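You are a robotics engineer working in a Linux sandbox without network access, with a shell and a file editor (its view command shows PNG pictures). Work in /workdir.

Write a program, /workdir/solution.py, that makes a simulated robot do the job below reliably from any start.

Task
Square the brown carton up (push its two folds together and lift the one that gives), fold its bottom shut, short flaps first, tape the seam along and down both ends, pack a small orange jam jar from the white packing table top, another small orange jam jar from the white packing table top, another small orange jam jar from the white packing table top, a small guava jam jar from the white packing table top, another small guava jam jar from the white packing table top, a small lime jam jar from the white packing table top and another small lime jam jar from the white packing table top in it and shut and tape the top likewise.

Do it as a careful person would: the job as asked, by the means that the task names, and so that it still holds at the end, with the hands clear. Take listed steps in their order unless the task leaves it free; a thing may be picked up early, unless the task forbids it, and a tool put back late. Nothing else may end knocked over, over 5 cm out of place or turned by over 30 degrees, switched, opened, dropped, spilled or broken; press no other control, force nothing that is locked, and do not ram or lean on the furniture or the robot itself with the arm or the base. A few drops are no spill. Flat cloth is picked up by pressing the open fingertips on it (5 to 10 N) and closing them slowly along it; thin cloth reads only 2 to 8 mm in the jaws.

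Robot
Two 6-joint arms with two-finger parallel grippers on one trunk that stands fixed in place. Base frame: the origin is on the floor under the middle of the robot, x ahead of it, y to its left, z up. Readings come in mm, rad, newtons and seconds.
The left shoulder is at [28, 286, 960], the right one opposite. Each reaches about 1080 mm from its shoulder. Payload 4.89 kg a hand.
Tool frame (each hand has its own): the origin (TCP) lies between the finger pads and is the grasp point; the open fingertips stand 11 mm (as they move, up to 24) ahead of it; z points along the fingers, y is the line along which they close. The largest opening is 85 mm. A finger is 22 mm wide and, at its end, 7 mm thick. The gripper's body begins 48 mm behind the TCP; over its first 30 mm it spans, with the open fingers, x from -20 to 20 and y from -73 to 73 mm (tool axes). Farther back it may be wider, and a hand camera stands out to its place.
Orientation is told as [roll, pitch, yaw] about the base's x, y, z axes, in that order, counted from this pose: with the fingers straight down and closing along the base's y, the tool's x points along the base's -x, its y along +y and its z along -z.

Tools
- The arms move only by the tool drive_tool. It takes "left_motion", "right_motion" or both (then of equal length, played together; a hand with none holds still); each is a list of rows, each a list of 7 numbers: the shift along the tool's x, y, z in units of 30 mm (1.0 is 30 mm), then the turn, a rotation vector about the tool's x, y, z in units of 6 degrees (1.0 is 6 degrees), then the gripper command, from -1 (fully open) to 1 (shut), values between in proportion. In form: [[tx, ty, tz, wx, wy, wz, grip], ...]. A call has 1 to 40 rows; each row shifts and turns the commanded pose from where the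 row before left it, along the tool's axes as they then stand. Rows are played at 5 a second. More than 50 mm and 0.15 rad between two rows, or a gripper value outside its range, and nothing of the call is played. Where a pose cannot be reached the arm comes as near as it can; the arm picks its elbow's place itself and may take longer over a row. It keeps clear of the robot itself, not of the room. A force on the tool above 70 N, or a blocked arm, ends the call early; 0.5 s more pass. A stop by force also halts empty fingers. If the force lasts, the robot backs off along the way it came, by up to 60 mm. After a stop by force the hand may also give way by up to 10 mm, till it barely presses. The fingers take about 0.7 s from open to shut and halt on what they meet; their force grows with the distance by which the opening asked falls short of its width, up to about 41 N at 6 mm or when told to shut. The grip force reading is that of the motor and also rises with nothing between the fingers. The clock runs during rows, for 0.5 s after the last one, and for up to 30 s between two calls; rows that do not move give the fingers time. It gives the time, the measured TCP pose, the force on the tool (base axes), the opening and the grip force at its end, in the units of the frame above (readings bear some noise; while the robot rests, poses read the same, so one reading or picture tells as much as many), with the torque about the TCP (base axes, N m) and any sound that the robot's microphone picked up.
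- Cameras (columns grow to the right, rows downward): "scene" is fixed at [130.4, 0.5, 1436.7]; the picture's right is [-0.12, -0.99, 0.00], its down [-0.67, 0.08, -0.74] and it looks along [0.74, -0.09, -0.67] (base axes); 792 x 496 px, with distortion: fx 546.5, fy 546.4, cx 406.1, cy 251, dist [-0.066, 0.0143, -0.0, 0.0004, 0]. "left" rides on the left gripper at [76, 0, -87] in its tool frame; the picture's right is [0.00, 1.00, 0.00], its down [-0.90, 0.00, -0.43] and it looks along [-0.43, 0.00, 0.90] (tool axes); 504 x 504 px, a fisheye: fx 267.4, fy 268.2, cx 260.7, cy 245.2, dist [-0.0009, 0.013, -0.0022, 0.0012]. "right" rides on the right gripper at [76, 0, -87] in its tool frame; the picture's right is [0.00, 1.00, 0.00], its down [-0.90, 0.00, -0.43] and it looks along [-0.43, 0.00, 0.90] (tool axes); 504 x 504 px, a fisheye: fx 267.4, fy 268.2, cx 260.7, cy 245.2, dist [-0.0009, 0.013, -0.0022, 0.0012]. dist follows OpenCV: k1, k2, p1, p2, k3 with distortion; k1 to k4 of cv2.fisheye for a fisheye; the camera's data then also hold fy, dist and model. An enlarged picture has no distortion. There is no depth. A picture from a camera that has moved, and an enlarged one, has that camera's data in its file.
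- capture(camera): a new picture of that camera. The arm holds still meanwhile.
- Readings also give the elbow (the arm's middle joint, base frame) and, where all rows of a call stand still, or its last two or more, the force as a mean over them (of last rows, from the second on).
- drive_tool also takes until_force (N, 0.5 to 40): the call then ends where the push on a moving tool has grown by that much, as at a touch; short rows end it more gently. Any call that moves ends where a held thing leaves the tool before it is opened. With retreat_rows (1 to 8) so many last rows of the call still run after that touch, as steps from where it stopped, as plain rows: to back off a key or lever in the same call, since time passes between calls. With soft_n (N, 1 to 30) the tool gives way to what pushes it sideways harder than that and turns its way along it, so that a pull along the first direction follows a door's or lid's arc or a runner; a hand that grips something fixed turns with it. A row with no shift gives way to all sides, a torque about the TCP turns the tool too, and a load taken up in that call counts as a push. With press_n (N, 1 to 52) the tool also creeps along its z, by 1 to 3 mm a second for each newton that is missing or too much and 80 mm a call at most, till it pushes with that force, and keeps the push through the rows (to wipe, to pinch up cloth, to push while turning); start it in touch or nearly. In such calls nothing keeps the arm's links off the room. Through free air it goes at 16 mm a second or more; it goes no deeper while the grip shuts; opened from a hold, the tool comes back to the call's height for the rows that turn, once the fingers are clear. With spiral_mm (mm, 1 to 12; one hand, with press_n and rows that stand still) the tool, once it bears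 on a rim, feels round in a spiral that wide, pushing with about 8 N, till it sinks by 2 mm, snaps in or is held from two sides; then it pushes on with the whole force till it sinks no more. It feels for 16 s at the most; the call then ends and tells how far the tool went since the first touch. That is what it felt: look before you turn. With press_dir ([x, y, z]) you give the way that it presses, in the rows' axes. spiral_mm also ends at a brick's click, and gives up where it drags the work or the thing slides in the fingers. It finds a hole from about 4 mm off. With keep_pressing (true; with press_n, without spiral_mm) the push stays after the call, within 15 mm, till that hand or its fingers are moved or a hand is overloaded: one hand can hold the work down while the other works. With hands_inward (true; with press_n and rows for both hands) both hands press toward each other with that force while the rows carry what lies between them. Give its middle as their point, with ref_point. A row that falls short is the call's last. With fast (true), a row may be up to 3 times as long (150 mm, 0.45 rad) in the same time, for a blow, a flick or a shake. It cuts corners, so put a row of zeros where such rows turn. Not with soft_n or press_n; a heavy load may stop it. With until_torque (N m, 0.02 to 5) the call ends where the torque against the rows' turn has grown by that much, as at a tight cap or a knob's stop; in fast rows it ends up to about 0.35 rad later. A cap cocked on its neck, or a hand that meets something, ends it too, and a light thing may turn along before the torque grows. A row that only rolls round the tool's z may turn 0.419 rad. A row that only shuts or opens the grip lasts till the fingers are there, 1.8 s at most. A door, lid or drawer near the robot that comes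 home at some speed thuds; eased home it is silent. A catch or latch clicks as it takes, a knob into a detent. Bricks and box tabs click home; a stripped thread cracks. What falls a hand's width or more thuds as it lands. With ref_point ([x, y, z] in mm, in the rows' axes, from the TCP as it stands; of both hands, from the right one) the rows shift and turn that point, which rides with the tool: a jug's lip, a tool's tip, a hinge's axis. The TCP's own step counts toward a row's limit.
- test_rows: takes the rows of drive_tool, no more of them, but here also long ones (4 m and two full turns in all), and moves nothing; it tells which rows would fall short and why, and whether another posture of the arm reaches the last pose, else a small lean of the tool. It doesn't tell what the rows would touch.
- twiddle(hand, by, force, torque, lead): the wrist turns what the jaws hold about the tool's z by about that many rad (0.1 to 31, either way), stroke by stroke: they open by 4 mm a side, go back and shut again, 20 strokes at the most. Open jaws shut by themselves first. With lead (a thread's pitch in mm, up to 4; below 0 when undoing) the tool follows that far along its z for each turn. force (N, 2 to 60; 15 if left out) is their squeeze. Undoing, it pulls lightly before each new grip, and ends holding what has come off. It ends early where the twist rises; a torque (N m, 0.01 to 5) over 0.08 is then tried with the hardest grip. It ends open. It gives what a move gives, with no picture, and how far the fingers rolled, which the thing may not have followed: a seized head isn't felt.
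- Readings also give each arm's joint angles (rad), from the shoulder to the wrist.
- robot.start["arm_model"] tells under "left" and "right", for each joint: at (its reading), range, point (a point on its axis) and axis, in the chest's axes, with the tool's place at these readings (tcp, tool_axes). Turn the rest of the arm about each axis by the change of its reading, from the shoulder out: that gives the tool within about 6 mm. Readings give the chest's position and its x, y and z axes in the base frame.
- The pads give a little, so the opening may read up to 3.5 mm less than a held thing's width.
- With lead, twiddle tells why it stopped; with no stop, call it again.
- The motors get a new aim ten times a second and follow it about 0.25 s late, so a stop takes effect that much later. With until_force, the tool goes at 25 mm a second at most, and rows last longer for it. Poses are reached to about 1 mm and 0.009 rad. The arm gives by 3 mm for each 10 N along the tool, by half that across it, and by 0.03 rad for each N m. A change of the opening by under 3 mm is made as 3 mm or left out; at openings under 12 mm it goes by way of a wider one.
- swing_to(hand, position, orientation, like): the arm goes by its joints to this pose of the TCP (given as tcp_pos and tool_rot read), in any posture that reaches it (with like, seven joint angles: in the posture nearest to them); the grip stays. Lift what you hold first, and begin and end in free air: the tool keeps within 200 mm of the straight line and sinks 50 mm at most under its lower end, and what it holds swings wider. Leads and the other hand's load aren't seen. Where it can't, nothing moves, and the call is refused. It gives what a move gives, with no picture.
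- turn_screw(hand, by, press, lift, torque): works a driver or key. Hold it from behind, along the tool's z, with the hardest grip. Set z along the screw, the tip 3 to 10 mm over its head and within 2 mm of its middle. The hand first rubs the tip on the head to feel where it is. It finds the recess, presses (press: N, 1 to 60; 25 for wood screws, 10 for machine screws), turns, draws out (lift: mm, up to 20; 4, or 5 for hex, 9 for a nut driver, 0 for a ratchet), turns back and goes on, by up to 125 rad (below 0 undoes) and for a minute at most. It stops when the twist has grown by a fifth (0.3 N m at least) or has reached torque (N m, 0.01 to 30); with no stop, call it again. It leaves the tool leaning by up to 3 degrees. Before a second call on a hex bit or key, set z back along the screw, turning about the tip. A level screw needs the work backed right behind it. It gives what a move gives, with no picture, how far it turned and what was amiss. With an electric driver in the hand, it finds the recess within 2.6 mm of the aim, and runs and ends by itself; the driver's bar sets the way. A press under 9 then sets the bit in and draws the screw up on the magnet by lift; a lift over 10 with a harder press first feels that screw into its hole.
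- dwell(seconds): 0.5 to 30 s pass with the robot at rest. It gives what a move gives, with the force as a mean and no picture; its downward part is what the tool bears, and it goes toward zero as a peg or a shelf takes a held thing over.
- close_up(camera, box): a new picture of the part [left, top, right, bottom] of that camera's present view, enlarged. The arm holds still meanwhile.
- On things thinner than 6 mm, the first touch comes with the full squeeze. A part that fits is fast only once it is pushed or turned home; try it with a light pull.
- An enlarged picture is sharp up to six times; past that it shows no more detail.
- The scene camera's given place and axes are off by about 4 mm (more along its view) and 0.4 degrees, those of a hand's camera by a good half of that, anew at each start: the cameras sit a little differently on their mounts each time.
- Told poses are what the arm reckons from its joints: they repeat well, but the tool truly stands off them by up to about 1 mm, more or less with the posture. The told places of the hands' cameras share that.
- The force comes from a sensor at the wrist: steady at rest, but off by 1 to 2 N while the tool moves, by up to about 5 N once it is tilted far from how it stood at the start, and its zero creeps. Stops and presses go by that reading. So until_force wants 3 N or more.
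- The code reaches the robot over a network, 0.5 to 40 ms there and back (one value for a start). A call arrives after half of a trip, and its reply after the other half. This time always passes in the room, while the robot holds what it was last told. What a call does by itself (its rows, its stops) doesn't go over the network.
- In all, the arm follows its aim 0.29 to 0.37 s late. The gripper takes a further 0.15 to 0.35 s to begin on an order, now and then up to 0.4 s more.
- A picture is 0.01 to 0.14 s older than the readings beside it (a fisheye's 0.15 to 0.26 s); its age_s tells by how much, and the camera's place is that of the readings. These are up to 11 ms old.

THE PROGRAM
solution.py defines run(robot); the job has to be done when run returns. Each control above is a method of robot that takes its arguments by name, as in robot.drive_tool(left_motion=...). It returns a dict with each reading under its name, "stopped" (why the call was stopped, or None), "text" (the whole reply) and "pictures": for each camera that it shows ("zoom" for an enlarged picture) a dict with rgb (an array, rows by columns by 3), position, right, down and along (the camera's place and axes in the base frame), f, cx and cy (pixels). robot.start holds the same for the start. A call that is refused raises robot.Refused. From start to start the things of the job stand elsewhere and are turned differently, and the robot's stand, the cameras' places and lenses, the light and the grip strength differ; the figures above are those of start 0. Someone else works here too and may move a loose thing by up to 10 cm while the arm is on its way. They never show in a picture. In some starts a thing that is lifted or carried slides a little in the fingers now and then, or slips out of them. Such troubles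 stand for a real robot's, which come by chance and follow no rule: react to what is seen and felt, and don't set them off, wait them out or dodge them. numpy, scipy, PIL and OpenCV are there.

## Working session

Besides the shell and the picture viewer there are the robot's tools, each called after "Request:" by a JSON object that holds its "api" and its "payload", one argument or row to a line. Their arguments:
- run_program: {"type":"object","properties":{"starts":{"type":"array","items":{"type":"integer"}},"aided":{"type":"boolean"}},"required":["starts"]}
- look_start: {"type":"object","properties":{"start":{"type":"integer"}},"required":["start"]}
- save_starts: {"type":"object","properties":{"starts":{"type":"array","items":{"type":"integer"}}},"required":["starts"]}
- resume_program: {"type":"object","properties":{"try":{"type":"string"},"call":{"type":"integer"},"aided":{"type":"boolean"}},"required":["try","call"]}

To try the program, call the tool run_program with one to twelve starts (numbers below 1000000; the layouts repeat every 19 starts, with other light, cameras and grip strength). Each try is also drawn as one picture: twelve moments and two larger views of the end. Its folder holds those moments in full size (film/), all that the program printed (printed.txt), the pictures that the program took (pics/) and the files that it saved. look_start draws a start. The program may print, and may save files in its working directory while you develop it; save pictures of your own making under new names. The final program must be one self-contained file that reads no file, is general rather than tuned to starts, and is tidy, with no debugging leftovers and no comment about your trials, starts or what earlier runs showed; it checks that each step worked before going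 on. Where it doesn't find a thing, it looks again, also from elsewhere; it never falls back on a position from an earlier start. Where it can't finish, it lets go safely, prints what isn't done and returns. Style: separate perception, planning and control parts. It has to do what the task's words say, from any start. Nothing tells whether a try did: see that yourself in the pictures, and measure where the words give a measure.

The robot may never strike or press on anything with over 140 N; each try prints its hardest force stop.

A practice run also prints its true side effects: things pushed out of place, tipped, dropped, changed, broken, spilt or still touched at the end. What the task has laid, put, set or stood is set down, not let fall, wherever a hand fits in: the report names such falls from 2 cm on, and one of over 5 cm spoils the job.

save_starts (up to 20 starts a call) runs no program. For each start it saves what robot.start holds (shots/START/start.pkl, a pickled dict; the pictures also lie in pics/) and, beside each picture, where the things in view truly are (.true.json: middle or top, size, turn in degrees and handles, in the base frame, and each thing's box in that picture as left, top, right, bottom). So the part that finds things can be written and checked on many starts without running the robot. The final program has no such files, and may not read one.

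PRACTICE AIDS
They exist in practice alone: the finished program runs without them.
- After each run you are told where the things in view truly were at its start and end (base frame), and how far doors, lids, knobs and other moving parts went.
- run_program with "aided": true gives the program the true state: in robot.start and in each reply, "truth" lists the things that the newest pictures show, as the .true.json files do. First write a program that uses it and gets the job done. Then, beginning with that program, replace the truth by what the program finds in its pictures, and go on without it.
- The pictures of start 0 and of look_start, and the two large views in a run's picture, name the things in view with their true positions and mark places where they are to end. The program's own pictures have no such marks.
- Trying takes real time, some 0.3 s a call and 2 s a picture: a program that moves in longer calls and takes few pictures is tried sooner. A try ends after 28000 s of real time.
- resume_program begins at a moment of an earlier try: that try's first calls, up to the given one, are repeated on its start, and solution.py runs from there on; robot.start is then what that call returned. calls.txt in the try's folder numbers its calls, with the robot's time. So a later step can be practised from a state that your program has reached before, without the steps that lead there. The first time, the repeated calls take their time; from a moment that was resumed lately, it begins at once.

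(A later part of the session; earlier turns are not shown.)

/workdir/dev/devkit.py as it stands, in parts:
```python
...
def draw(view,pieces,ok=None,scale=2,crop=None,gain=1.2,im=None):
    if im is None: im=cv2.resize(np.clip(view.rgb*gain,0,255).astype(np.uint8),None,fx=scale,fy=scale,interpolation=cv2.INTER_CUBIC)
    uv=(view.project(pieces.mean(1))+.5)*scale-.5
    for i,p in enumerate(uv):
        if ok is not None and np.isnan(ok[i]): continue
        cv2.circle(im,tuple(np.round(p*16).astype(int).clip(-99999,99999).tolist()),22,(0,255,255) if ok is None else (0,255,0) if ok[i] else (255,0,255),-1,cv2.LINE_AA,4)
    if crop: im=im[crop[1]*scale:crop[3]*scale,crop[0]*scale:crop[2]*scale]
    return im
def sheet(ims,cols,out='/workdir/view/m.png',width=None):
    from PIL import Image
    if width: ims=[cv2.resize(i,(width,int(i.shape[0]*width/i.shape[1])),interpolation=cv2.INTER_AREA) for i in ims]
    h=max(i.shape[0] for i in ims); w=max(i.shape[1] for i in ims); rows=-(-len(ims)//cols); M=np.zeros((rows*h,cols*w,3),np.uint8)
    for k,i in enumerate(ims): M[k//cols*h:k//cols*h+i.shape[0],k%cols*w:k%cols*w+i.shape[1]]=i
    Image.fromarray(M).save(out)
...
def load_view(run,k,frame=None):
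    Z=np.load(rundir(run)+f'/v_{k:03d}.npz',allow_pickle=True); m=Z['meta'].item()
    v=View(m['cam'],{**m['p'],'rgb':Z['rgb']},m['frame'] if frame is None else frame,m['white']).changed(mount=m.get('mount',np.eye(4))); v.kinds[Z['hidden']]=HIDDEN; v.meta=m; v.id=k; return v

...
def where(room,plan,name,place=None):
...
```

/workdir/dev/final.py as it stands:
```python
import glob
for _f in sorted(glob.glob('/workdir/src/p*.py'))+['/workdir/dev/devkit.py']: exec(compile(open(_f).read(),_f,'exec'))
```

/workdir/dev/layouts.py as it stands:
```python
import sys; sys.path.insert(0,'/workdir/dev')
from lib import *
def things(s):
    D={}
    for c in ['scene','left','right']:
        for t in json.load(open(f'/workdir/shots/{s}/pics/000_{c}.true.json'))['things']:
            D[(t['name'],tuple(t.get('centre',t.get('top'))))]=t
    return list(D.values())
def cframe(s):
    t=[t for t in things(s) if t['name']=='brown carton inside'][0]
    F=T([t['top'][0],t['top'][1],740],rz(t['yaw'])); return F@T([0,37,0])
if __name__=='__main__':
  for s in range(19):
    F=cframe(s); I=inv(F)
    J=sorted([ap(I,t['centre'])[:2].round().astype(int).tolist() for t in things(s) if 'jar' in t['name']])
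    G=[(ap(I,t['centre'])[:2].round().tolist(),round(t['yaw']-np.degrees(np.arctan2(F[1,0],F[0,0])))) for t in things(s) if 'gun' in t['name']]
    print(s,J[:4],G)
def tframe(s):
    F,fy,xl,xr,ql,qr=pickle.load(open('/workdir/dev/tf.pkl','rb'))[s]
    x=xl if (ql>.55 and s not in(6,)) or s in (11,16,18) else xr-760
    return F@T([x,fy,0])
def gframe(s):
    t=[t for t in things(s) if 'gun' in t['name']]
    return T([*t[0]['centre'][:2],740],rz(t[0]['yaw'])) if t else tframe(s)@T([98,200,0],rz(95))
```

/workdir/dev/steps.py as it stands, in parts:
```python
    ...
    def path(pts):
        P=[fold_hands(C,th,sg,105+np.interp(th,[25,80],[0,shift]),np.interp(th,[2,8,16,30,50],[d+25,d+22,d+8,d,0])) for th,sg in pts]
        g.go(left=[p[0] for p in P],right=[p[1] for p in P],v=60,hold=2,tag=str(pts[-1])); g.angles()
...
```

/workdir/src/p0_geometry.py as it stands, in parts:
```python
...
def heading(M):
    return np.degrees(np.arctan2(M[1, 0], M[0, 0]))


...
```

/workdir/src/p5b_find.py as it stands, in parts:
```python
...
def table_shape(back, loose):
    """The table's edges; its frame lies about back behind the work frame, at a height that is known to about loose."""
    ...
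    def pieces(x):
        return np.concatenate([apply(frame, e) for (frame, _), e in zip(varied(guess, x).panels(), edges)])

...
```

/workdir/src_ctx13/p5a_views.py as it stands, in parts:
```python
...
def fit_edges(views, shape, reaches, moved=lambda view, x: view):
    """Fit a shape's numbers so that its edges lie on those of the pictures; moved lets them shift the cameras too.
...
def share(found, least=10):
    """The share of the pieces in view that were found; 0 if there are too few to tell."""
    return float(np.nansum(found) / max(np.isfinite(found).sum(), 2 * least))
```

```bash
cd /workdir && sed -n 290,560p src/p7_job.py
```

```text
            scene.update(gun=None)
            hands.play(plan, 'lift')
            return True
        hands.release('left', 55)
        hands.move(plan.start)
        return False

    def measure_gun(self):
        """Find how the gun sits in the hand now."""
        grip, sure = find_gun_in_hand(self.scene.view('left'), self.hands.pose('left'), self.grip)
        if sure >= SURE:
            self.grip, self.hands.held['left'] = grip, carried(grip, GUN_PARTS)
        return sure >= SURE

    def return_gun(self):
        hands, home = self.hands, self.gun_home
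        self.mover.travel({'left': shift(z=60) @ home @ self.grip})
        self.measure_gun()
        hands.move({'left': [shift(z=60) @ home @ self.grip, shift(z=14) @ home @ self.grip]}, speed=80)
        hands.move({'left': shift(z=-8) @ home @ self.grip}, speed=15, until_force=3)
        hands.release('left', 55)
        self.scene.update(gun=home)
        hands.move({'left': hands.aim('left') @ shift(z=-90)})
        if self.scene.see_gun([self.scene.view('left')], home) and apart(self.scene.gun, home) < 30:
            self.gun_home = None

    def tidy(self):
        """Take the gun to its place once more, unless it has been seen there."""
        if self.gun_home is not None:
            self.find_gun()
        if self.gun_home is not None and apart(self.scene.gun, self.gun_home) > 30:
            self.take_gun(self.room.best(gun_plan(self.scene.gun, grip) for grip in GUN_GRIPS)[0].notes['grip'])
            self.return_gun()
            if self.gun_home is not None:
                raise Trouble('the gun does not lie in its place')

    def lay_tape(self, top, holder):
        """One strip from the near wall to the far one; tells whether it was heard to stick on both and to be cut."""
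        hands = self.hands
        hands.play(self.mover.begin([tape_plan(top, drooped(self.grip, 3)).until('near')], 'tape', True), 'back')
        if not self.measure_gun():
            raise Trouble('the gun does not sit well in the hand')
        hands.play(tape_plan(top, self.grip), 'near')
        free, hands.heard, self.strips = hands.force('left'), '', self.strips + 1
        self.expect(SPRUNG)
        inward = self.press_roller(top, 'on', free)
        hands.play(tape_plan(inward @ top, self.grip), 'up')
        began = hands.heard.count('rip') > 1
        top = self.press_roller(inward @ top, 'top', free) @ top
        hands.play(tape_plan(inward @ top, self.grip), 'join')
        hands.play(holder, 'aside')
        hands.play(tape_plan(top, self.grip), 'along', 'over')
        hands.heard = ''
        plan = tape_plan(self.press_roller(top, 'round', hands.force('left')) @ top, self.grip)
        hands.play(plan, 'down')
        for tilt in CUT_TILTS:
            if 'snap' not in hands.heard:
                hands.play(plan, f'cut {tilt}')
        hands.play(plan, 'leave')
        return began and 'rip' in hands.heard and 'snap' in hands.heard

    def press_roller(self, top, stroke, free):
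        """Set the roller's push on one face right by feel; returns the shift of top with which the plans give that push.

        The push grows until the tape is heard to stick, but not once the gun begins to pry the jaws open."""
        hands, (tilt, normal, wanted) = self.hands, ROLLER_PUSHES[stroke]
        outward, gap, depth, most = top[:3, :3] @ (normal[0], 0, normal[1]), hands.gap('left'), 0.0, wanted + 1.5
        for attempt in range(self.TRIES + 1):
            hands.play(tape_plan(pose(-depth * outward) @ top, self.grip), stroke)
            lack, stuck = wanted - (hands.force('left') - free) @ outward, 'rip' in hands.heard
            if not stuck and lack < 0.6:
                lack += most - wanted
            if attempt == self.TRIES or lack > -1.5 and (lack < 0.6 + 0.5 * stuck or hands.gap('left') > gap + 1):
                break
            depth += np.clip(lack * (roller_give(tilt, normal) @ normal), -4, 4)
        return pose(-depth * outward)

    # Turning the carton over and opening its top

    def turn_over(self):
        goal, _ = self.layout.top_place(self.scene.gun, [place for _, place in self.scene.jars])
        if goal is None:
            raise Trouble('there is no room to pack the carton')
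        self.site = goal
        for _ in range(2 * self.TRIES):
            carton = self.scene.carton
            if carton.lower == SHUT and apart(carton.place, goal) < 15:
                return
            carry = self.layout.turning(carton.place, 180 if carton.lower == SHUT else carton.pitch, goal)
            if carry is None:
                break
            plan = self.approach(lambda c: self.layout.carrying(Carry(c.place, carry.goal, carry.pitches))[:1], 'carry the carton')
            pitch, midway = carry.pitches[1], blend(carry.start, carry.goal, 0.5)
            after = Carton(carry.goal, lower=SHUT) if abs(pitch) == 180 else Carton(carry.goal, pitch, upper=SHUT)
            self.outcomes = [carton, after, after.but(place=midway), carton.but(place=midway)]
            self.hands.play(plan)
            self.observe(after)
        raise Trouble('there is no room to turn the carton over')

    def spread(self):
        self.restore()
        for pair in SPREAD_PAIRS:
            def narrow():
                return max(angle for flap, angle in zip(FLAPS, self.scene.carton.upper) if flap in pair) > -35

            if narrow():
                upper = [-SPREAD_REST if flap in pair else angle for flap, angle in zip(FLAPS, self.scene.carton.upper)]
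                plan = self.approach(lambda carton: spread_plans(carton.top, pair), 'open the top flaps')
                self.outcomes = [self.scene.carton.but(upper=tuple(upper)), self.scene.carton]
                self.hands.play(plan)
                self.observe(*self.outcomes, loose=(1, 8, 8, 8, 8))
            if narrow():
                raise Trouble('the top flaps do not stay open')

    # Packing

    def pack(self, kind, slot):
        hands, scene = self.hands, self.scene
        if 'right' in hands.lost and not self.retrieve():
            return
        self.take_jar(kind)
        if self.grip[2, 2] > -0.99:
            self.take_jar(kind, self.set_aside())
        self.grip = JAR_UPRIGHT
        self.mover.begin(pack_plans(scene.carton.top, slot), 'pack a jar')
        self.observe(loose=(1, 4, 4, 4, 4), free=['left'])
        self.measure_jar()
        plan = self.mover.begin(pack_plans(scene.carton.top, slot, self.grip), 'pack a jar')
        self.set_down(plan)
        foot = plan.notes['foot'][:3, 3]
        if not scene.shows_jar(scene.view('right'), foot):
            hands.lost['right'] = foot
            raise Trouble('the jar is not seen in its place')

    def take_jar(self, kind, near=None):
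        """Take a standing jar of this kind, the one nearest to near if that is given."""
        hands, mover, scene = self.hands, self.mover, self.scene
        sought = itertools.cycle(((620, 190), (450, 280), (680, 330), (300, 200), (560, 80)))
        missed = []

        def misses(place):
            return sum(np.linalg.norm(place - other) < 12 for other in missed)

        for _ in range(3 * self.TRIES):
            source = self.room.arms['right'].place if near is None else near
            places = sorted((p for k, p in scene.jars if k == kind), key=lambda p: np.linalg.norm(p - source))
            places = [p for p in places if misses(p) < 2]
            if not places:
                self.look_for_jars(vec(*next(sought), 30))
                continue
            place, plan, margin = self.layout.easiest_pick(places if near is None else places[:1], [p for _, p in scene.jars],
                                                           heading(hands.aim('right') @ turn(DOWN)))
            if margin < mover.LEAST:
                raise Trouble('there is no room to take a jar')
            mover.begin([plan.until('start')], 'take a jar')
            seen = [jar for jar in scene.see_jars([scene.view('right')]) if np.linalg.norm(jar[1] - place) < 12]
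            seen += [(kind, place)] * misses(place)           # a jar that leans shows from farther off only
            scene.forget(place)
            if seen and seen[0][0] == kind:
                plan = pick_plan(shift(*seen[0][1]), **plan.notes)
                if self.room.margin(plan) < min(margin - 3, -2):
                    scene.update(jars=scene.jars + seen[:1])
                    continue
                if self.pick(kind, plan):
                    return
            missed.append(place)
            self.look_for_jars(place)
        self.kind, hands.lost['right'] = kind, missed[-1] if missed else vec(*next(sought), 0)
        raise Trouble(f'no standing {kind} jar could be taken')

    def look_for_jars(self, target):
        self.scene.see_jars(self.look({'right': target}))

    def pick(self, kind, plan):
        """Tells whether the jar is in the hand."""
        hands = self.hands
        hands.move(plan.start)
        if not hands.play(plan, 'reach') and hands.take('right', (36, 45), jar_parts(plan.notes['grip'])):
            self.kind, self.grip = kind, plan.notes['grip']
            hands.play(plan, 'lift')
            return True
        hands.release('right', 64)
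        hands.move(plan.start)
        return False

    def measure_jar(self):
        """Find where the upright jar hangs in the hand now."""
        grip, sure = find_jar_in_hand(self.scene.view('right'), self.hands.pose('right'), JAR_UPRIGHT)
        if sure >= SURE and grip[2, 2] > -cos(10):
            self.grip = grip
            raise Trouble('the jar has turned in the hand')
        if sure >= SURE:
            self.grip = shift(*(20 * UP - apply(JAR_UPRIGHT @ inv(grip), 20 * UP))) @ JAR_UPRIGHT

    def set_down(self, plan):
        """Lower the held jar and let go of it, unless it meets something on the way."""
        hands = self.hands
        hands.play(plan, 'lower', 'set')
        if hands.pose('right')[2, 3] > plan.notes['at'][2, 3] + 12:
            hands.move(plan.start)
            raise Trouble('the jar has met something')
        hands.release('right', 49)
        hands.play(plan, 'leave')

    def set_aside(self):
        """Put the held jar on a free spot of the table, standing if that can be done; returns the spot."""
        plan = self.mover.begin(self.layout.jar_spot(self.grip, self.hands.aim('right')[:3, 3]), 'set a jar aside')
        self.set_down(plan)
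        foot = plan.notes['foot']
        if foot[2, 2] > 0.5:
            self.scene.update(jars=self.scene.jars + [(self.kind, foot[:3, 3])])
        else:
            self.hands.lost['right'] = foot[:3, 3]
        return foot[:3, 3]

    def retrieve(self):
        """Find the jar that has left the hand and have it stand on the table; tells False if it is in the carton."""
        hands, mover, scene = self.hands, self.mover, self.scene
        for _ in range(self.TRIES):
            foot = self.find_lost_jar(hands.lost['right'] * (1, 1, 0))
            if foot is None or foot[2, 2] > 0.5:
                del hands.lost['right']
                scene.update(jars=scene.jars + ([] if foot is None else [(self.kind, foot[:3, 3])]))
                return foot is not None
            hands.lost['right'] = foot[:3, 3]
            righting = self.room.best(lying_pick_plans(foot, RIGHTING))[1] > 0
            grip = mover.begin(lying_pick_plans(foot, RIGHTING + RELAYING * (not righting)), 'take a lying jar').notes['grip']
            seen = scene.see_loose_jar(scene.view('right'), foot[:3, 3], 70)
            foot = foot if seen is None else seen
            if np.linalg.norm((foot @ grip - hands.aim('right') @ shift(z=70)) * (50, 50, 50, 1)) < 25:
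                if self.pick(self.kind, pick_plan(foot, grip)):
                    del hands.lost['right']
                    self.set_aside()
                if 'right' not in hands.lost:
                    return True
        raise Trouble('the jar that slipped could not be stood up')

    def find_lost_jar(self, near):
        """The frame of its foot; None if it left the hand over the carton and is nowhere on the table."""
        scene = self.scene
        over = (np.abs(apply(inv(scene.carton.place), near)[:2]) < OUTSIDE).all()
        scene.forget(near)
        for target, reach in ((near, 130), (vec(600, 200, 0), 230), (vec(350, 200, 0), 230)):
            foot = scene.see_loose_jar(*self.look({'right': target}), target, reach)
            if foot is not None:
                return foot
        if not over:
            raise Trouble('the jar that slipped is not found')
        return None


def run(robot):
    job = Job(Hands(robot))
    steps = job.steps()
    for i, (_, step) in enumerate(steps):
        try:
            job.persist(step)
        except Exception as trouble:
                job.let_go()
            print(f'Given up, as {trouble}. Not done: {"; ".join(name for name, _ in steps[i:])}.')
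            return
    print('The carton is packed and taped.')
```

```bash
cd /workdir && cp -r src src_ctx14 && cat dev/t_survey.py dev/t_tab.py dev/t_tab2.py && cat dev/devkit.py && cat go dr build
```

```text
# replays the survey's perception on the pictures of runs
import sys,time; sys.path.insert(0,'/workdir/dev')
from final import *
import final
class H:
    def __init__(s,R): s.frame=np.eye(4); s.robot=s; s.start={'pictures':{c:R.pic(R.d+f'/pics/000_{c}.png') for c in R.whites}}
    def chest(s): return inv(s.frame)@shift(0,0,960)
for run in sys.argv[1:]:
    R=PicRun(run); h=H(R); room=Room(h.chest()); sc=Scene(h,room); ids=R.ids(); ids=[i for i in ids if i[0]<3][-3:]+[i for i in ids if i[0]>=3 and i[1]!='scene']; t=time.process_time()
    def take(n):
        out=[R.view(k,h.frame,c,mount=sc.mounts[c]) for k,c in ids[:n]]; del ids[:n]; return out
    sc.start_afresh(); V=take(5)
    if not sc.find_table(V): print(run,'no table'); continue
    D=[sc.survey(V,20)]
    for _ in range(2): V+=take(2); D.append(sc.survey(V,20))
    n=len(barest_spots(V)); sc.reframe(shift(z=740-h.frame[2,3]),V); d=sc.survey(V,.01); V=sc.calibrate(V,d); D+=[d,sc.survey(V,.01)]
    close=[v for v in V if v.fisheye]; s=R.start%19
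    q=fit_table(V,.01)[1],find_leaflet(V)[1],fit_carton(close,sc.carton,(1.5,1,1,1,1))[1],find_gun(close,sc.gun,(30,30,20))[1]
    print(run,D,'spots',n,'q',np.round(100*np.array(q)),'carton',numbers(inv(LY.cframe(s))@h.frame@sc.carton.place),'gun',numbers(h.frame@sc.gun),len(sc.jars),f'{time.process_time()-t:.0f}s',flush=True)
import sys,time; sys.path.insert(0,'/workdir/dev')
from final import *
P=builtins.print
F0=shift(z=740)
for run in sys.argv[1:]:
    R=PicRun(run); ids=R.ids(); ids=[i for i in ids if i[0]>0]; T=inv(F0)@LY.tframe(R.start%19)
    V=[R.view(k,F0,c) for k,c in ids[:5]]; P(run,'true',numbers(T))
    for angle, ahead in itertools.product((-90, -45, 0, 45), (550, 850)):
        rough = search_table(V, ahead, angle)
        fine, sure = fit_table([view.changed(rough) for view in V], 20)
        lf=find_leaflet([view.changed(rough @ fine) for view in V])
        P(angle,ahead,numbers(inv(T)@rough),numbers(inv(T)@rough@fine),f'z{(rough@fine)[2,3]:.0f} {sure:.2f} leaf {lf[1]:.2f}',numbers(lf[0]))
    fine, sure = fit_table([view.changed(T) for view in V], 20); lf=find_leaflet([view.changed(T @ fine) for view in V]); P('from truth',numbers(fine),sure,lf[1],numbers(lf[0]))
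    pal=np.array([(0,0,0),(255,255,255),(150,100,50),(255,140,0),(255,0,0),(0,200,0),(90,90,160),(60,60,60)],np.uint8)
    sheet([v.rgb.astype(np.uint8) for v in V]+[pal[v.kinds%8] for v in V],5,width=300)
import sys,time; sys.path.insert(0,'/workdir/dev')
from final import *
P=builtins.print
F0=shift(z=740)
for run in sys.argv[1:]:
    R=PicRun(run); ids=R.ids(); ids=[i for i in ids if i[0]>0]; T=inv(F0)@LY.tframe(R.start%19); t=time.process_time()
    V=[R.view(k,F0,c) for k,c in ids[:5]]; out=[]; wrong=0
    for angle, ahead in itertools.product((-90, -45, 0, 45), (550, 850)):
        rough = search_table(V, ahead, angle)
        fine, sure = fit_table([view.changed(rough) for view in V], 20)
        lf=find_leaflet([view.changed(rough @ fine) for view in V])[1] if sure>.3 else 0
        if apart(T,rough@fine)<50: out.append(f'{apart(rough,rough@fine):.0f}:{sure:.2f}/{lf:.2f}')
        else: wrong=max(wrong,min(sure,lf))
    P(run,R.start%19,*out,f'| wrong {wrong:.2f}',f'{time.process_time()-t:.0f}s',flush=True)
"""dev helpers on top of the final parts (exec'd after them)"""
import sys,os,pickle,glob,json,builtins
sys.path.insert(0,'/workdir/dev')
import layouts as LY, lib as LIB
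np.set_printoptions(precision=1,suppress=True,linewidth=200)
log=LIB.print
def rundir(r): return f'/workdir/runs/{r}' if type(r)==str else glob.glob(f'/workdir/runs/{r:03d}_*')[0]
def truth_room(s):
    R=[d for d in sorted(glob.glob(f'/workdir/runs/*_start{s}/steps.pkl')) if d.split('/')[3]>'047']; st=None
    if R: H=pickle.load(open(R[-1],'rb')); st=H[min(H)]
    F=st['hands'][2] if st else LY.tframe(s); I=inv(F); room=Room(I@shift(0,0,960)); T=LY.things(s)
    L=[t for t in T if t['name']=='carton leaflet']
    c=apply(I,L[0]['centre']) if L else vec(430,450,0)
    jars={}
    for t in T:
        if 'jar' in t['name']: jars[tuple(t['centre'])]=(t['name'].split()[1],apply(I,t['centre'])*(1,1,0))
    jars=list(jars.values()); gun=I@LY.gframe(s); flat=I@LY.cframe(s)
    room.leaflet=st['things']['leaflet'] if st else shift(c[0],c[1]-96)
    room.solids=dict(table=table_solids(),around=surroundings(),leaflet=leaflet_solids(room.leaflet),gun=gun_solids(gun),jars=jar_solids([p for _,p in jars]))
    return F,room,gun,flat,jars
def why(room,plan,place=None,others=None):
    """which check binds"""
    out={}; J={}
    for h,P in plan.frames.items():
        q,b=room.arms[h].joints(P if place is None else place@P); J[h]=q; out[h[0]+' reach']=-b.max()-5
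        e,r=room.arms[h].capsules(q,plan.gaps[h],plan.held.get(h,())); A=room.arms[h]
        out[h[0]+' self']=A.own_margin(q,e,r).min()
        lim=np.minimum(q-A.LIMITS[:,0],A.LIMITS[:,1]-q).min(0); out[h[0]+f' lim{lim.argmin()+1}']=250*(lim.min()-.04)-.01; out[h[0]+' q5']=250*(q[:,4].min()-.25)-.01
        if np.abs(np.diff(q,axis=0)).max(initial=0)>2: out[h[0]+' jump']=-500
        S=room.solids
        for n in S:
            room.solids={n:S[n]}; out[h[0]+' '+n]=room.margins({h:q},plan.gaps,plan.held,plan.touch).min()+.01
        room.solids=S
    if len(J)==2:
        S=room.solids; room.solids={}; out['pair']=room.margins(J,plan.gaps,plan.held).min()+.02; room.solids=S
    k=min(out,key=out.get); return f'{k} {out[k]:.0f}'
class Dev(Hands):
    def __init__(s,robot,n=0):
        Hands.__init__(s,robot); s.n=n; s.truth=robot.start.get('truth'); s.tag=''; s.hist={}; s.mem={}
    def call(s,c,**k):
        r=Hands.call(s,c,**k); s.n+=1
        if 'truth' in r: s.truth=r['truth']
        return r
    def say(s):
        r=s.reply
        log(f"[{s.n}] t={r['time']:.0f} {s.tag}",*[f"{h[0].upper()} p{s.pose(h)[:3,3]} f{s.force(h)} g{s.gap(h):.1f}" for h in HANDS],*[LIB.short(l) for l in r['text'].split('\n') if not l.startswith(('time','chest','left_','right_','left joints','right joints'))]); s.tag=''
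        s.hist[s.n]=(dict(s.command),dict(s.opening),s.frame,dict(s.mem)); pickle.dump(s.hist,open('state2.pkl','wb'))
    def drive(s,*a,**k):
        try: return Hands.drive(s,*a,**k)
        finally: s.say()
    def grip(s,*a,**k): Hands.grip(s,*a,**k); s.tag='grip'; s.say()
    def play(s,plan,*names):
        t=False
        for name,paths,pace in plan.strokes[1:]:
            if name in names or not names: s.tag=name; t=s.move(paths,**pace)
        return t
    def resume(s,run,n):
        H=pickle.load(open(glob.glob(f'/workdir/runs/{run:03d}_*')[0]+'/state2.pkl','rb')); s.hist={k:v for k,v in H.items() if k<=n}
        c,o,s.frame,m=s.hist[max(s.hist)]; s.command,s.opening,s.mem=dict(c),dict(o),dict(m); s.n=n
    def zoom(s,start,p,rad):
        c=pickle.load(open(f'/workdir/shots/{start}/start.pkl','rb'))['pictures']['scene']; pb=apply(s.frame,p); uv=LIB.project(c,pb); k=rad*c['f']/np.linalg.norm(pb-c['position']); kx=k*1.6
        s.call('close_up',camera='scene',box=[int(max(0,uv[0]-kx)),int(max(0,uv[1]-k)),int(min(792,uv[0]+kx)),int(min(496,uv[1]+k))]); s.angles()
    F=property(lambda s:s.frame); body=LIB.Rig.body; angles=LIB.Rig.angles; show=LIB.Rig.show
    def thing(s,name): return [t for t in s.truth if t['name']==name]
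    def place(s):
        t=s.thing('brown carton')[0]; c=apply(inv(s.frame),t['centre']); return c,t['yaw']-heading(s.frame),t['tilt']
    def end(s): s.call('close_up',camera='left',box=[240,470,270,500])
def draw(view,pieces,ok=None,scale=2,crop=None,gain=1.2,im=None):
    if im is None: im=cv2.resize(np.clip(view.rgb*gain,0,255).astype(np.uint8),None,fx=scale,fy=scale,interpolation=cv2.INTER_CUBIC)
    uv=(view.project(pieces.mean(1))+.5)*scale-.5
    for i,p in enumerate(uv):
        if ok is not None and np.isnan(ok[i]): continue
        cv2.circle(im,tuple(np.round(p*16).astype(int).clip(-99999,99999).tolist()),22,(0,255,255) if ok is None else (0,255,0) if ok[i] else (255,0,255),-1,cv2.LINE_AA,4)
    if crop: im=im[crop[1]*scale:crop[3]*scale,crop[0]*scale:crop[2]*scale]
    return im
def sheet(ims,cols,out='/workdir/view/m.png',width=None):
    from PIL import Image
    if width: ims=[cv2.resize(i,(width,int(i.shape[0]*width/i.shape[1])),interpolation=cv2.INTER_AREA) for i in ims]
    h=max(i.shape[0] for i in ims); w=max(i.shape[1] for i in ims); rows=-(-len(ims)//cols); M=np.zeros((rows*h,cols*w,3),np.uint8)
    for k,i in enumerate(ims): M[k//cols*h:k//cols*h+i.shape[0],k%cols*w:k%cols*w+i.shape[1]]=i
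    Image.fromarray(M).save(out)
# ---- full-job development: logs errors against the truth, saves views and step states
import time as _time
class DevScene(Scene):
    def view(s,camera,picture=None):
        v=Scene.view(s,camera); g=s.hands
        for t in g.truth or []: s.T[t['name'] if 'jar' not in t['name'] else (t['name'],tuple(t['centre']))]=t
        p=picture or g.last['pictures'][camera]; k=len(glob.glob('v_*.npz'))+s.first
        v.id=k; np.savez_compressed(f'v_{k:03d}.npz',meta=np.array(dict(cam=camera,call=g.n,frame=g.frame,white=s.whites[camera],mount=s.mounts[camera],p={a:b for a,b in p.items() if a!='rgb'},truth=g.truth,carton=s.carton and dataclasses.asdict(s.carton),gun=s.gun,jars=s.jars,leaflet=s.leaflet,tools={h:g.pose(h) for h in HANDS}),object),rgb=p['rgb'],hidden=v.kinds==HIDDEN)
        return v
    def see_carton(s,views,guesses,loose,least):
        c,sure=find_carton(views,guesses,loose); expected=guesses[0]
        if sure>=least: s.update(carton=c)
        pickle.dump((dataclasses.asdict(expected),loose,[v.id for v in views],s.T),open(f'c_{views[-1].id:03d}.pkl','wb'))
        log(f'   carton v{views[-1].id} q{sure:.2f}',numbers(c.place),'moved',numbers(inv(expected.place)@c.place),f'c{c.corner:.1f}',vec(*c.upper),'|',carton_error(c,s.T,s.hands.frame)); s.T={}
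        return sure>=least
    def see_loose_jar(s,view,near,reach):
        f=Scene.see_loose_jar(s,view,near,reach); log(f'   loose v{view.id}',None if f is None else (f[:3,3],f[:3,2])); return f
    def survey(s,views,loose):
        d=Scene.survey(s,views,loose); I=inv(s.hands.frame)
        log('   survey',d,'frame',s.hands.frame[:3,3],f'{heading(s.hands.frame):.1f}','leaflet',numbers(s.leaflet),'flat',numbers(s.carton.place),carton_error(s.carton,s.T,s.hands.frame),'gun',s.gun_error())
        return d
    def shows_jar(s,view,foot):
        J=find_jars(view,foot[:2]-16,foot[:2]+16,foot[2]); log(f'   lid v{view.id}',[(k,p-foot) for k,p in J]); return bool(J)
    def calibrate(s,views,doubts):
        r=Scene.calibrate(s,views,doubts); log('   mounts',*[f'{c} {M[:3,3]} {np.round(np.degrees(rotvec(M[:3,:3]))*100)}' for c,M in s.mounts.items()]); return r
    def carton_stayed(s,views):
        c,sure=fit_carton(views,s.carton,(1,2,2,2,2)); r=Scene.carton_stayed(s,views); log(f'   stayed v{views[-1].id} {r} q{sure:.2f} d{apart(c.place,s.carton.place):.1f}'); return r
    def find_table(s,views):
        f,sure=find_table(views); log(f'   table q{sure:.2f}',numbers(s.hands.frame@f))
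        if sure>=SURE: s.reframe(f,views)
        return sure>=SURE
    def gun_error(s):
        t=s.T.get('red tape gun'); return t and numbers(inv(pose(t['centre'],rz(t['yaw'])))@s.hands.frame@s.gun)
    def see_gun(s,views,*a):
        r=Scene.see_gun(s,views,*a); log(f'   gun v{views[-1].id}',r,*([] if s.gun is None else [numbers(s.gun),'err',s.gun_error()])); return r
    def see_jars(s,views):
        n=len(s.jars); old=[p for _,p in s.jars]; seen=Scene.see_jars(s,views); J=[(t['name'].split()[1],apply(inv(s.hands.frame),t['centre'])) for t in s.hands.truth or [] if 'jar' in t['name']]+[(t['name'].split()[1],apply(inv(s.hands.frame),t['centre'])) for k,t in s.T.items() if type(k)==tuple]
        e=[min([np.linalg.norm((p-q)[:2]) for kk,q in J if kk==k],default=-1) for k,p in seen]
        if len(s.jars)!=n or max(e,default=0)>4 or len(views)==1 and s.verbose: log(f'   jars v{views[-1].id} {n}->{len(s.jars)} seen',' '.join(f'{k[0]}{x:.0f}' for (k,_),x in zip(seen,e)))
        return seen
def carton_error(c,T,frame):
    W={k:apply(inv(c.middle),apply(inv(frame),T[n]['centre'])) for k,n in dict(f='brown carton',b='brown carton back wall',l='brown carton left wall',r='brown carton right wall').items() if n in T}
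    M=[apply(inv(c.middle),f[:3,3]) for f,_ in c.panels()[::3]]; E=[min((m-w for m in M),key=np.linalg.norm) for w in W.values()]
    A=' '.join(f"{''.join(w[0] for w in n.split()[2:])}={t['now']:.0f}" for n,t in sorted((n,t) for n,t in T.items() if 'now' in t) if min(abs(t['now']),abs(t['now']-90))>1.5)
    return f'err {np.mean(E,0) if E else None} max {max(map(np.linalg.norm,E),default=0):.1f} {A}'
class DevHands(Dev):
    moved=HANDS; faults=[]
    def play(s,plan,*names):
        def fault(k,h,poses):
            s.faults.remove(k); log('FAULT',k); s.move({h:poses},speed=60); s.grip({h:64},3); s.drop(h)
        if names==('lift',) and 'right' in s.held and 'lie' in s.faults: fault('lie','right',[shift(z=15)@s.aim('right'),shift(z=15)@s.aim('right')@turn(ry(-50))])
        if names==('lift',) and 'left' in s.held and 'gun' in s.faults: fault('gun','left',[shift(z=22)@s.aim('left')@turn(rz(12))])
        if names==('turn','set') and 'flap' in s.faults: fault('flap','left',[p['left'] for n,p,_ in plan.strokes if n=='turn'][0][:3])
        return Dev.play(s,plan,*names)
    def call(s,c,**k):
        s.last=Dev.call(s,c,**k)
        if c=='test_rows' and 'short' in s.last['text']: log('   TEST',s.last['text'][:200])
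        if c=='drive_tool': s.moved=[h for h in HANDS if h+'_motion' in k]
        return s.last
    def say(s):
        r=s.reply; extra=[LIB.short(l) for l in r['text'].split('\n') if not l.startswith(('time','chest','left_','right_')) and 'joints allow' not in l]
        I=lambda v:','.join(f'{x:.0f}' for x in v)
        line=f"[{s.n}] {s.tag} "+' '.join(f"{h[0].upper()} {I(s.pose(h)[:3,3])} f{I(s.force(h))} g{s.gap(h):.0f}" for h in HANDS if h in s.moved or np.linalg.norm(s.force(h))>7)+' '+' '.join(extra); s.tag=''
        log(line)
class DevJob(Job):
    def __init__(s,robot,resume=None,faults=''):
        Job.__init__(s,DevHands(robot)); s.faults=s.hands.faults=faults.split(','); s.done=0; s.states={}; s.holder=None
        s.scene.__class__=DevScene; s.scene.T={}; s.scene.first=0; s.scene.verbose=True
        choose=s.mover.choose
        def logged(plans,what,busy=False):
            p=choose(plans,what,busy); log('   plan',what,why(s.room,p)); return p
        s.mover.choose=logged
        if resume:
            H=pickle.load(open(rundir(resume[0])+'/steps.pkl','rb')); s.states={k:v for k,v in H.items() if k<=resume[1]}; st=H[resume[1]]; g=s.hands
            g.n=resume[1]; g.command,g.opening,g.frame=st['hands']; s.room.place_robot(g.chest()); s.scene.whites=st['whites']; s.scene.mounts=st.get('mounts',s.scene.mounts); s.done=st['done']-('more' not in st and st['done']>=5); s.scene.first=st['first']
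            s.scene.update(**{**st['things'],'carton':Carton(**st['things']['carton'])}); s.site=s.scene.carton.place; s.__dict__.update(st.get('more',{}))
    def report(s,e):
        import traceback
        log('RETRY',str(e)[:110],[f'{f.name}:{f.lineno}' for f in traceback.extract_tb(e.__traceback__)[1:] if 'src' in f.filename][:4]); s.scene.view('scene')
    def misplace(s,fault,name,step):
        if fault not in s.faults: return step(s)
        s.faults.remove(fault); real=getattr(s.layout,name); got=[]
        def off(*a): p,m=real(*a); got.append(p); return shift(-45,15)@p@turn(rz(8)),m
        setattr(s.layout,name,off)
        try: step(s)
        finally: setattr(s.layout,name,real)
        s.site=got[0]; log('FAULT',fault)
    def stand(s): s.misplace('site','bottom_place',Job.stand)
    def turn_over(s): s.misplace('site2','top_place',Job.turn_over)
    def lay_tape(s,*a):
        if 'hold' in s.faults: s.faults.remove('hold'); log('FAULT hold'); raise Trouble('injected')
        r=Job.lay_tape(s,*a); log('   sounded',r)
        if 'strip' in s.faults: s.faults.remove('strip'); return False
        return r
    def measure_gun(s):
        g=s.grip; r=Job.measure_gun(s); d=inv(g)@s.grip; log('   gun in hand',r,d[:3,3],np.degrees(rotvec(d[:3,:3]))); return r
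    def save(s):
        g,c=s.hands,s.scene
        s.states[g.n]=dict(hands=(dict(g.command),dict(g.opening),g.frame),whites=c.whites,mounts=c.mounts,done=s.done,first=c.first+len(glob.glob('v_*.npz')),more=dict(gun_home=s.gun_home,site=s.site),things=dict(leaflet=c.leaflet,gun=c.gun,jars=list(c.jars),carton=dataclasses.asdict(c.carton)))
        pickle.dump(s.states,open('steps.pkl','wb'))
    def go(s,until=99):
        import traceback
        try:
            for name,step in s.steps()[s.done:until]:
                log(f'== {s.done} {name} @call {s.hands.n} t={s.hands.reply["time"]:.0f}'); s.persist(step); s.done+=1; s.save()
            log(f'== END {s.done} @call {s.hands.n}')
        except Trouble as e: log('TROUBLE',str(e)[:150],[f'{f.name}:{f.lineno}' for f in traceback.extract_tb(e.__traceback__)[1:] if 'src' in f.filename]); s.scene.view('scene')
        except Exception: log('CRASH',traceback.format_exc()[-900:])
        s.hands.end()
def load_view(run,k,frame=None):
    Z=np.load(rundir(run)+f'/v_{k:03d}.npz',allow_pickle=True); m=Z['meta'].item()
    v=View(m['cam'],{**m['p'],'rgb':Z['rgb']},m['frame'] if frame is None else frame,m['white']).changed(mount=m.get('mount',np.eye(4))); v.kinds[Z['hidden']]=HIDDEN; v.meta=m; v.id=k; return v

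def run_views(d,calibrated=True):
    """all views of a run folder in its last frame, with its last mounts"""
    H=pickle.load(open(d+'/steps.pkl','rb')); st=H[max(H)]; V=[]
    for f in sorted(glob.glob(d+'/v_*.npz')):
        Z=np.load(f,allow_pickle=True); m=Z['meta'].item(); v=View(m['cam'],{**m['p'],'rgb':Z['rgb']},st['hands'][2],m['white'])
        if calibrated and 'mounts' in st: v=v.changed(mount=st['mounts'][m['cam']])
        v.kinds[Z['hidden']]=HIDDEN; v.meta=m; v.id=int(f[-7:-4]); V.append(v)
    return V,st
CAPS=['b0','b1','upper','elb','fore','w1','w2','w3','knuck','cam','box','f1','f2','h0','h1','h2']
def where(room,plan,name,place=None):
    out=[]; names=[plan.strokes[0][0]]+[n for n,p,_ in plan.strokes[1:] for _ in range(max(map(len,p.values())))]
    for h,P in plan.frames.items():
        A=room.arms[h]; q,b=A.joints(P if place is None else place@P); e,r=A.capsules(q,plan.gaps[h],plan.held.get(h,())); r=r+room.padding(r)
        pts=e[:,:,:1]+room.ALONG*(e[:,:,1:]-e[:,:,:1])
        for i,s in enumerate(room.solids[name]):
            d=(s.distance(pts).min(-1)-r)[:,4:]; k=np.unravel_index(d.argmin(),d.shape); out.append((d.min(),f'{h[0]} {name}{i} {names[k[0]]}:{k[0]} {CAPS[k[1]+4]} {d.min():.0f}'))
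    return min(out)[1]

_fj,_st,_fl=find_jar_in_hand,shows_tape,fit_lid
def find_jar_in_hand(view,tool,grip):
    g,q=_fj(view,tool,grip); d=inv(grip)@g; log(f'   jar in hand v{getattr(view,"id",0)} q{q:.2f}',d[:3,3],np.degrees(rotvec(d[:3,:3]))); return g,q
def shows_tape(views,top):
    r=_st(views,top); log(f'   tape v{views[-1].id}',r,' '.join('-' if np.isnan(c) else f'{c*100:.0f}' for c in tape_contrast(views,top))); return r

def room_of(run,k):
    m=load_view(run,k).meta; room=Room(inv(m['frame'])@shift(0,0,960)); sc=Scene.__new__(Scene); sc.room=room
    sc.update(leaflet=m['leaflet'],gun=m['gun'],jars=m['jars'],carton=Carton(**m['carton'])); return room,sc,m
def pair_why(room,plan,q,place=None):
    (h,)=plan.gaps; A=room.arms; P=plan.frames[h]; a,ra=A[h].capsules(A[h].joints(P if place is None else place@P)[0],plan.gaps[h],plan.held.get(h,())); b,rb=A[OTHER[h]].capsules(q[None],85)
    d=segment_gap(a[:,:,None,0],a[:,:,None,1],b[:,None,:,0],b[:,None,:,1])-(ra+room.padding(ra))[:,None]-rb-room.padding(rb); k=np.unravel_index(d.argmin(),d.shape)
    return f'{d.min():.0f}@{k[0]}:{CAPS[k[1]]}/{CAPS[k[2]]}'

class PicRun:
    """views of an unaided run, from its pics/ folder (hand poses from the cameras' data)"""
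    def __init__(s,run):
        s.d=rundir(run); s.files=sorted(glob.glob(s.d+'/pics/*.png')); s.start=int(s.d.split('start')[-1])
        s.whites={f.split('_')[-1][:-4]:white_tint(s.pic(f)) for f in s.files if '/000_' in f}
    def pic(s,f):
        p=json.load(open(f[:-4]+'.json')); p['rgb']=cv2.imread(f)[...,::-1].copy(); return p
    def tool(s,f):
        p=json.load(open(f[:-4]+'.json')); C=pose(p['position'],np.c_[p['right'],p['down'],p['along']])
        return C@inv(pose((76,0,-87),np.c_[[0,1,0],unit([-.9,0,-.43]),unit([-.43,0,.9])]))
    def ids(s): return [(int(os.path.basename(f)[:3]),f.split('_')[-1][:-4]) for f in s.files]
    def view(s,k,frame,cam=None,gap=85,mount=np.eye(4)):
        f=[f for f in s.files if os.path.basename(f).startswith(f'{k:03d}_{cam or ""}')][0]; cam=f.split('_')[-1][:-4]
        v=View(cam,s.pic(f),frame,s.whites[cam]).changed(mount=mount); room=Room(inv(frame)@shift(0,0,960)); v=v.without(boxes=[(room.chest@BEAM_AT,BEAM_HALF+3)])
        for h,arm in room.arms.items():
            g=[g for g in s.files if g.endswith(h+'.png') and abs(int(os.path.basename(g)[:3])-k)<=1]
            if not g: continue
            ends,radii=arm.capsules(arm.joints([inv(frame)@s.tool(g[-1])])[0],gap); parts=[8,11,12] if h==cam else slice(None)
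            v=v.without(zip(ends[0,parts],radii[parts]+(4 if h==cam else 8)))
        v.id=k; return v
#!/bin/bash
# [F=faults] go until [rundir call]  -> writes the dev stub
if [ -n "$2" ]; then R=",resume=('$2',$3)"; fi
cat > /workdir/solution.py <<P
import sys; sys.path.insert(0,'/workdir/dev')
from final import *
def run(robot): DevJob(robot$R,faults='$F').go($1)
P
#!/bin/bash
# dr "args for cpu 1" "args for cpu 2"
cd /workdir; export OMP_NUM_THREADS=1 OPENBLAS_NUM_THREADS=1
timeout 560 python dev/dry.py $1 > /tmp/d1.txt 2>&1 &
timeout 560 python dev/dry.py $2 > /tmp/d2.txt 2>&1; wait
cat /tmp/d1.txt /tmp/d2.txt | sed "s/'take a jar: -[0-9] r jars -[0-9]',\? \?//g; s/| retries \[\] //; s/| tight \[\] //; s/| moves {}//" | cut -c1-${W:-330}
#!/bin/bash
# writes the self-contained solution.py from src/
cd /workdir
{ cat src/head.txt; cat src/p*.py; } > solution.py
python -c "import solution" && wc -l solution.py
```

```bash
cd /workdir && export OMP_NUM_THREADS=1 OPENBLAS_NUM_THREADS=1 && grep -E '^(RETRY|TROUBLE|CRASH|FAULT|==)|survey|table q|mounts' runs/058_start65/log.txt | cut -c1-220 | head -30; cat > dev/t_front.py <<'E'
import sys,time; sys.path.insert(0,'/workdir/dev')
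from final import *
P=builtins.print
run=sys.argv[1]; ks=list(map(int,sys.argv[2:])); s=int(run.split('start')[1])%19
T=LY.tframe(s); P('truth',T[:3,3],heading(T))
V=[load_view(run,k,T) for k in ks]
ims=[]
for back in (0,-30,-60,30):
    x,f=fit_edges(V,table_shape(back,20),(24,12,6,4)); P(back,x,share(f),np.nansum(f),np.isfinite(f).sum(), 'front',np.nansum(f[:,:51])+np.nansum(f[:,len(f[0])//2:][:,:51]))
x,f=fit_edges(V,table_shape(0,20),(24,12,6,4)); sh=table_shape(0,20)
for v,ok in zip(V,f):
    w=copy.copy(v); w.rgb=v.rgb*np.where(v.kinds==HIDDEN,0.5,1)[...,None]
    ims.append(draw(w,sh.pieces(x),ok,scale=1))
sheet(ims,3,width=500)
E
rm -f view/m.png; python dev/t_front.py 058_start65 0 3 4 5 6 7
```

```text
== 0 find the things @call 0 t=0
   table q0.75 [168.3  68.6 -90.6]
   survey [] frame [138.3  69.1 741.1] -90.7 leaflet [378.9 472.2   1.8] flat [300.8 257.8   0.7] err [-0.4  2.3 -2.7] max 4.2 bw=178 rw=2 gun [ 2.5 -1.1  0.6]
   survey ['leaflet'] frame [106.   70.7 739.3] -91.0 leaflet [456.1 477.7 -13. ] flat [300.6 288.    0.9] err [-0.2 -0.4  1.3] max 1.5 bw=178 lw=2 rw=2 gun [ 0.3 -1.4 -0.5]
   survey ['leaflet'] frame [ 99.4  68.6 741.3] -90.4 leaflet [377.  477.7  -6.6] flat [301.4 294.4  -0.5] err [-0.2  0.6 -0.6] max 2.4 bw=178 lw=2 rw=2 gun [ 2.6  0.2 -0.7]
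   survey ['leaflet'] frame [100.3  68.9 739.9] -90.5 leaflet [553.3 474.9 -15.1] flat [301.2 291.3   0.4] err [-0.3  0.4  1.2] max 1.7 bw=178 lw=2 rw=2 gun [ 2.8 -0.1 -0.7]
   mounts left [ 0.  -0.   1.2] [19. 21. 30.] right [0.  1.  2.7] [-19.   6. -10.] scene [-1.8  0.3  2.4] [-23.  16. -28.]
   survey ['leaflet'] frame [ 69.9  67.2 739.9] -90.4 leaflet [255.6 314.3   3.3] flat [299.6 323.1   0.4] err [-0.5 -0.1 -1. ] max 1.2 bw=178 lw=2 rw=2 gun [2.1 0.6 0.2]
   survey [] frame [100.2  66.7 739.9] -90.3 leaflet [387.9 477.8   5.2] flat [298.9 292.1   0.1] err [-1.4  0.4 -0.5] max 1.8 bw=178 lw=2 rw=2 gun [ 2.2 -0.1 -1. ]
== 1 square the carton up @call 21 t=88
== 2 stand the carton bottom up @call 53 t=145
RETRY the arms do not reach to stand the carton ['stand:175', 'approach:125', 'begin:90']
RETRY the arms do not reach to stand the carton ['stand:175', 'approach:125', 'begin:90']
RETRY the arms do not reach to stand the carton ['stand:175', 'approach:125', 'begin:90']
RETRY the arms do not reach to stand the carton ['stand:175', 'approach:125', 'begin:90']
TROUBLE the arms do not reach to stand the carton ['persist:40', 'stand:175', 'approach:125', 'begin:90']
truth [207.  70. 740.] -89.99999999999999
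0 [ 1.3  7.2 -0.3  2.7] 0.7386759581881533 212.0 287 front 88.0
-30 [  1.5 -51.9  -0.3  -0.1] 0.7361111111111112 106.0 144 front 11.0
-60 [  1.6 -52.1  -0.2  -0.2] 0.7361111111111112 106.0 144 front 11.0
30 [ 1.4  7.7 -0.3  1.9] 0.7386759581881533 212.0 287 front 92.0
```

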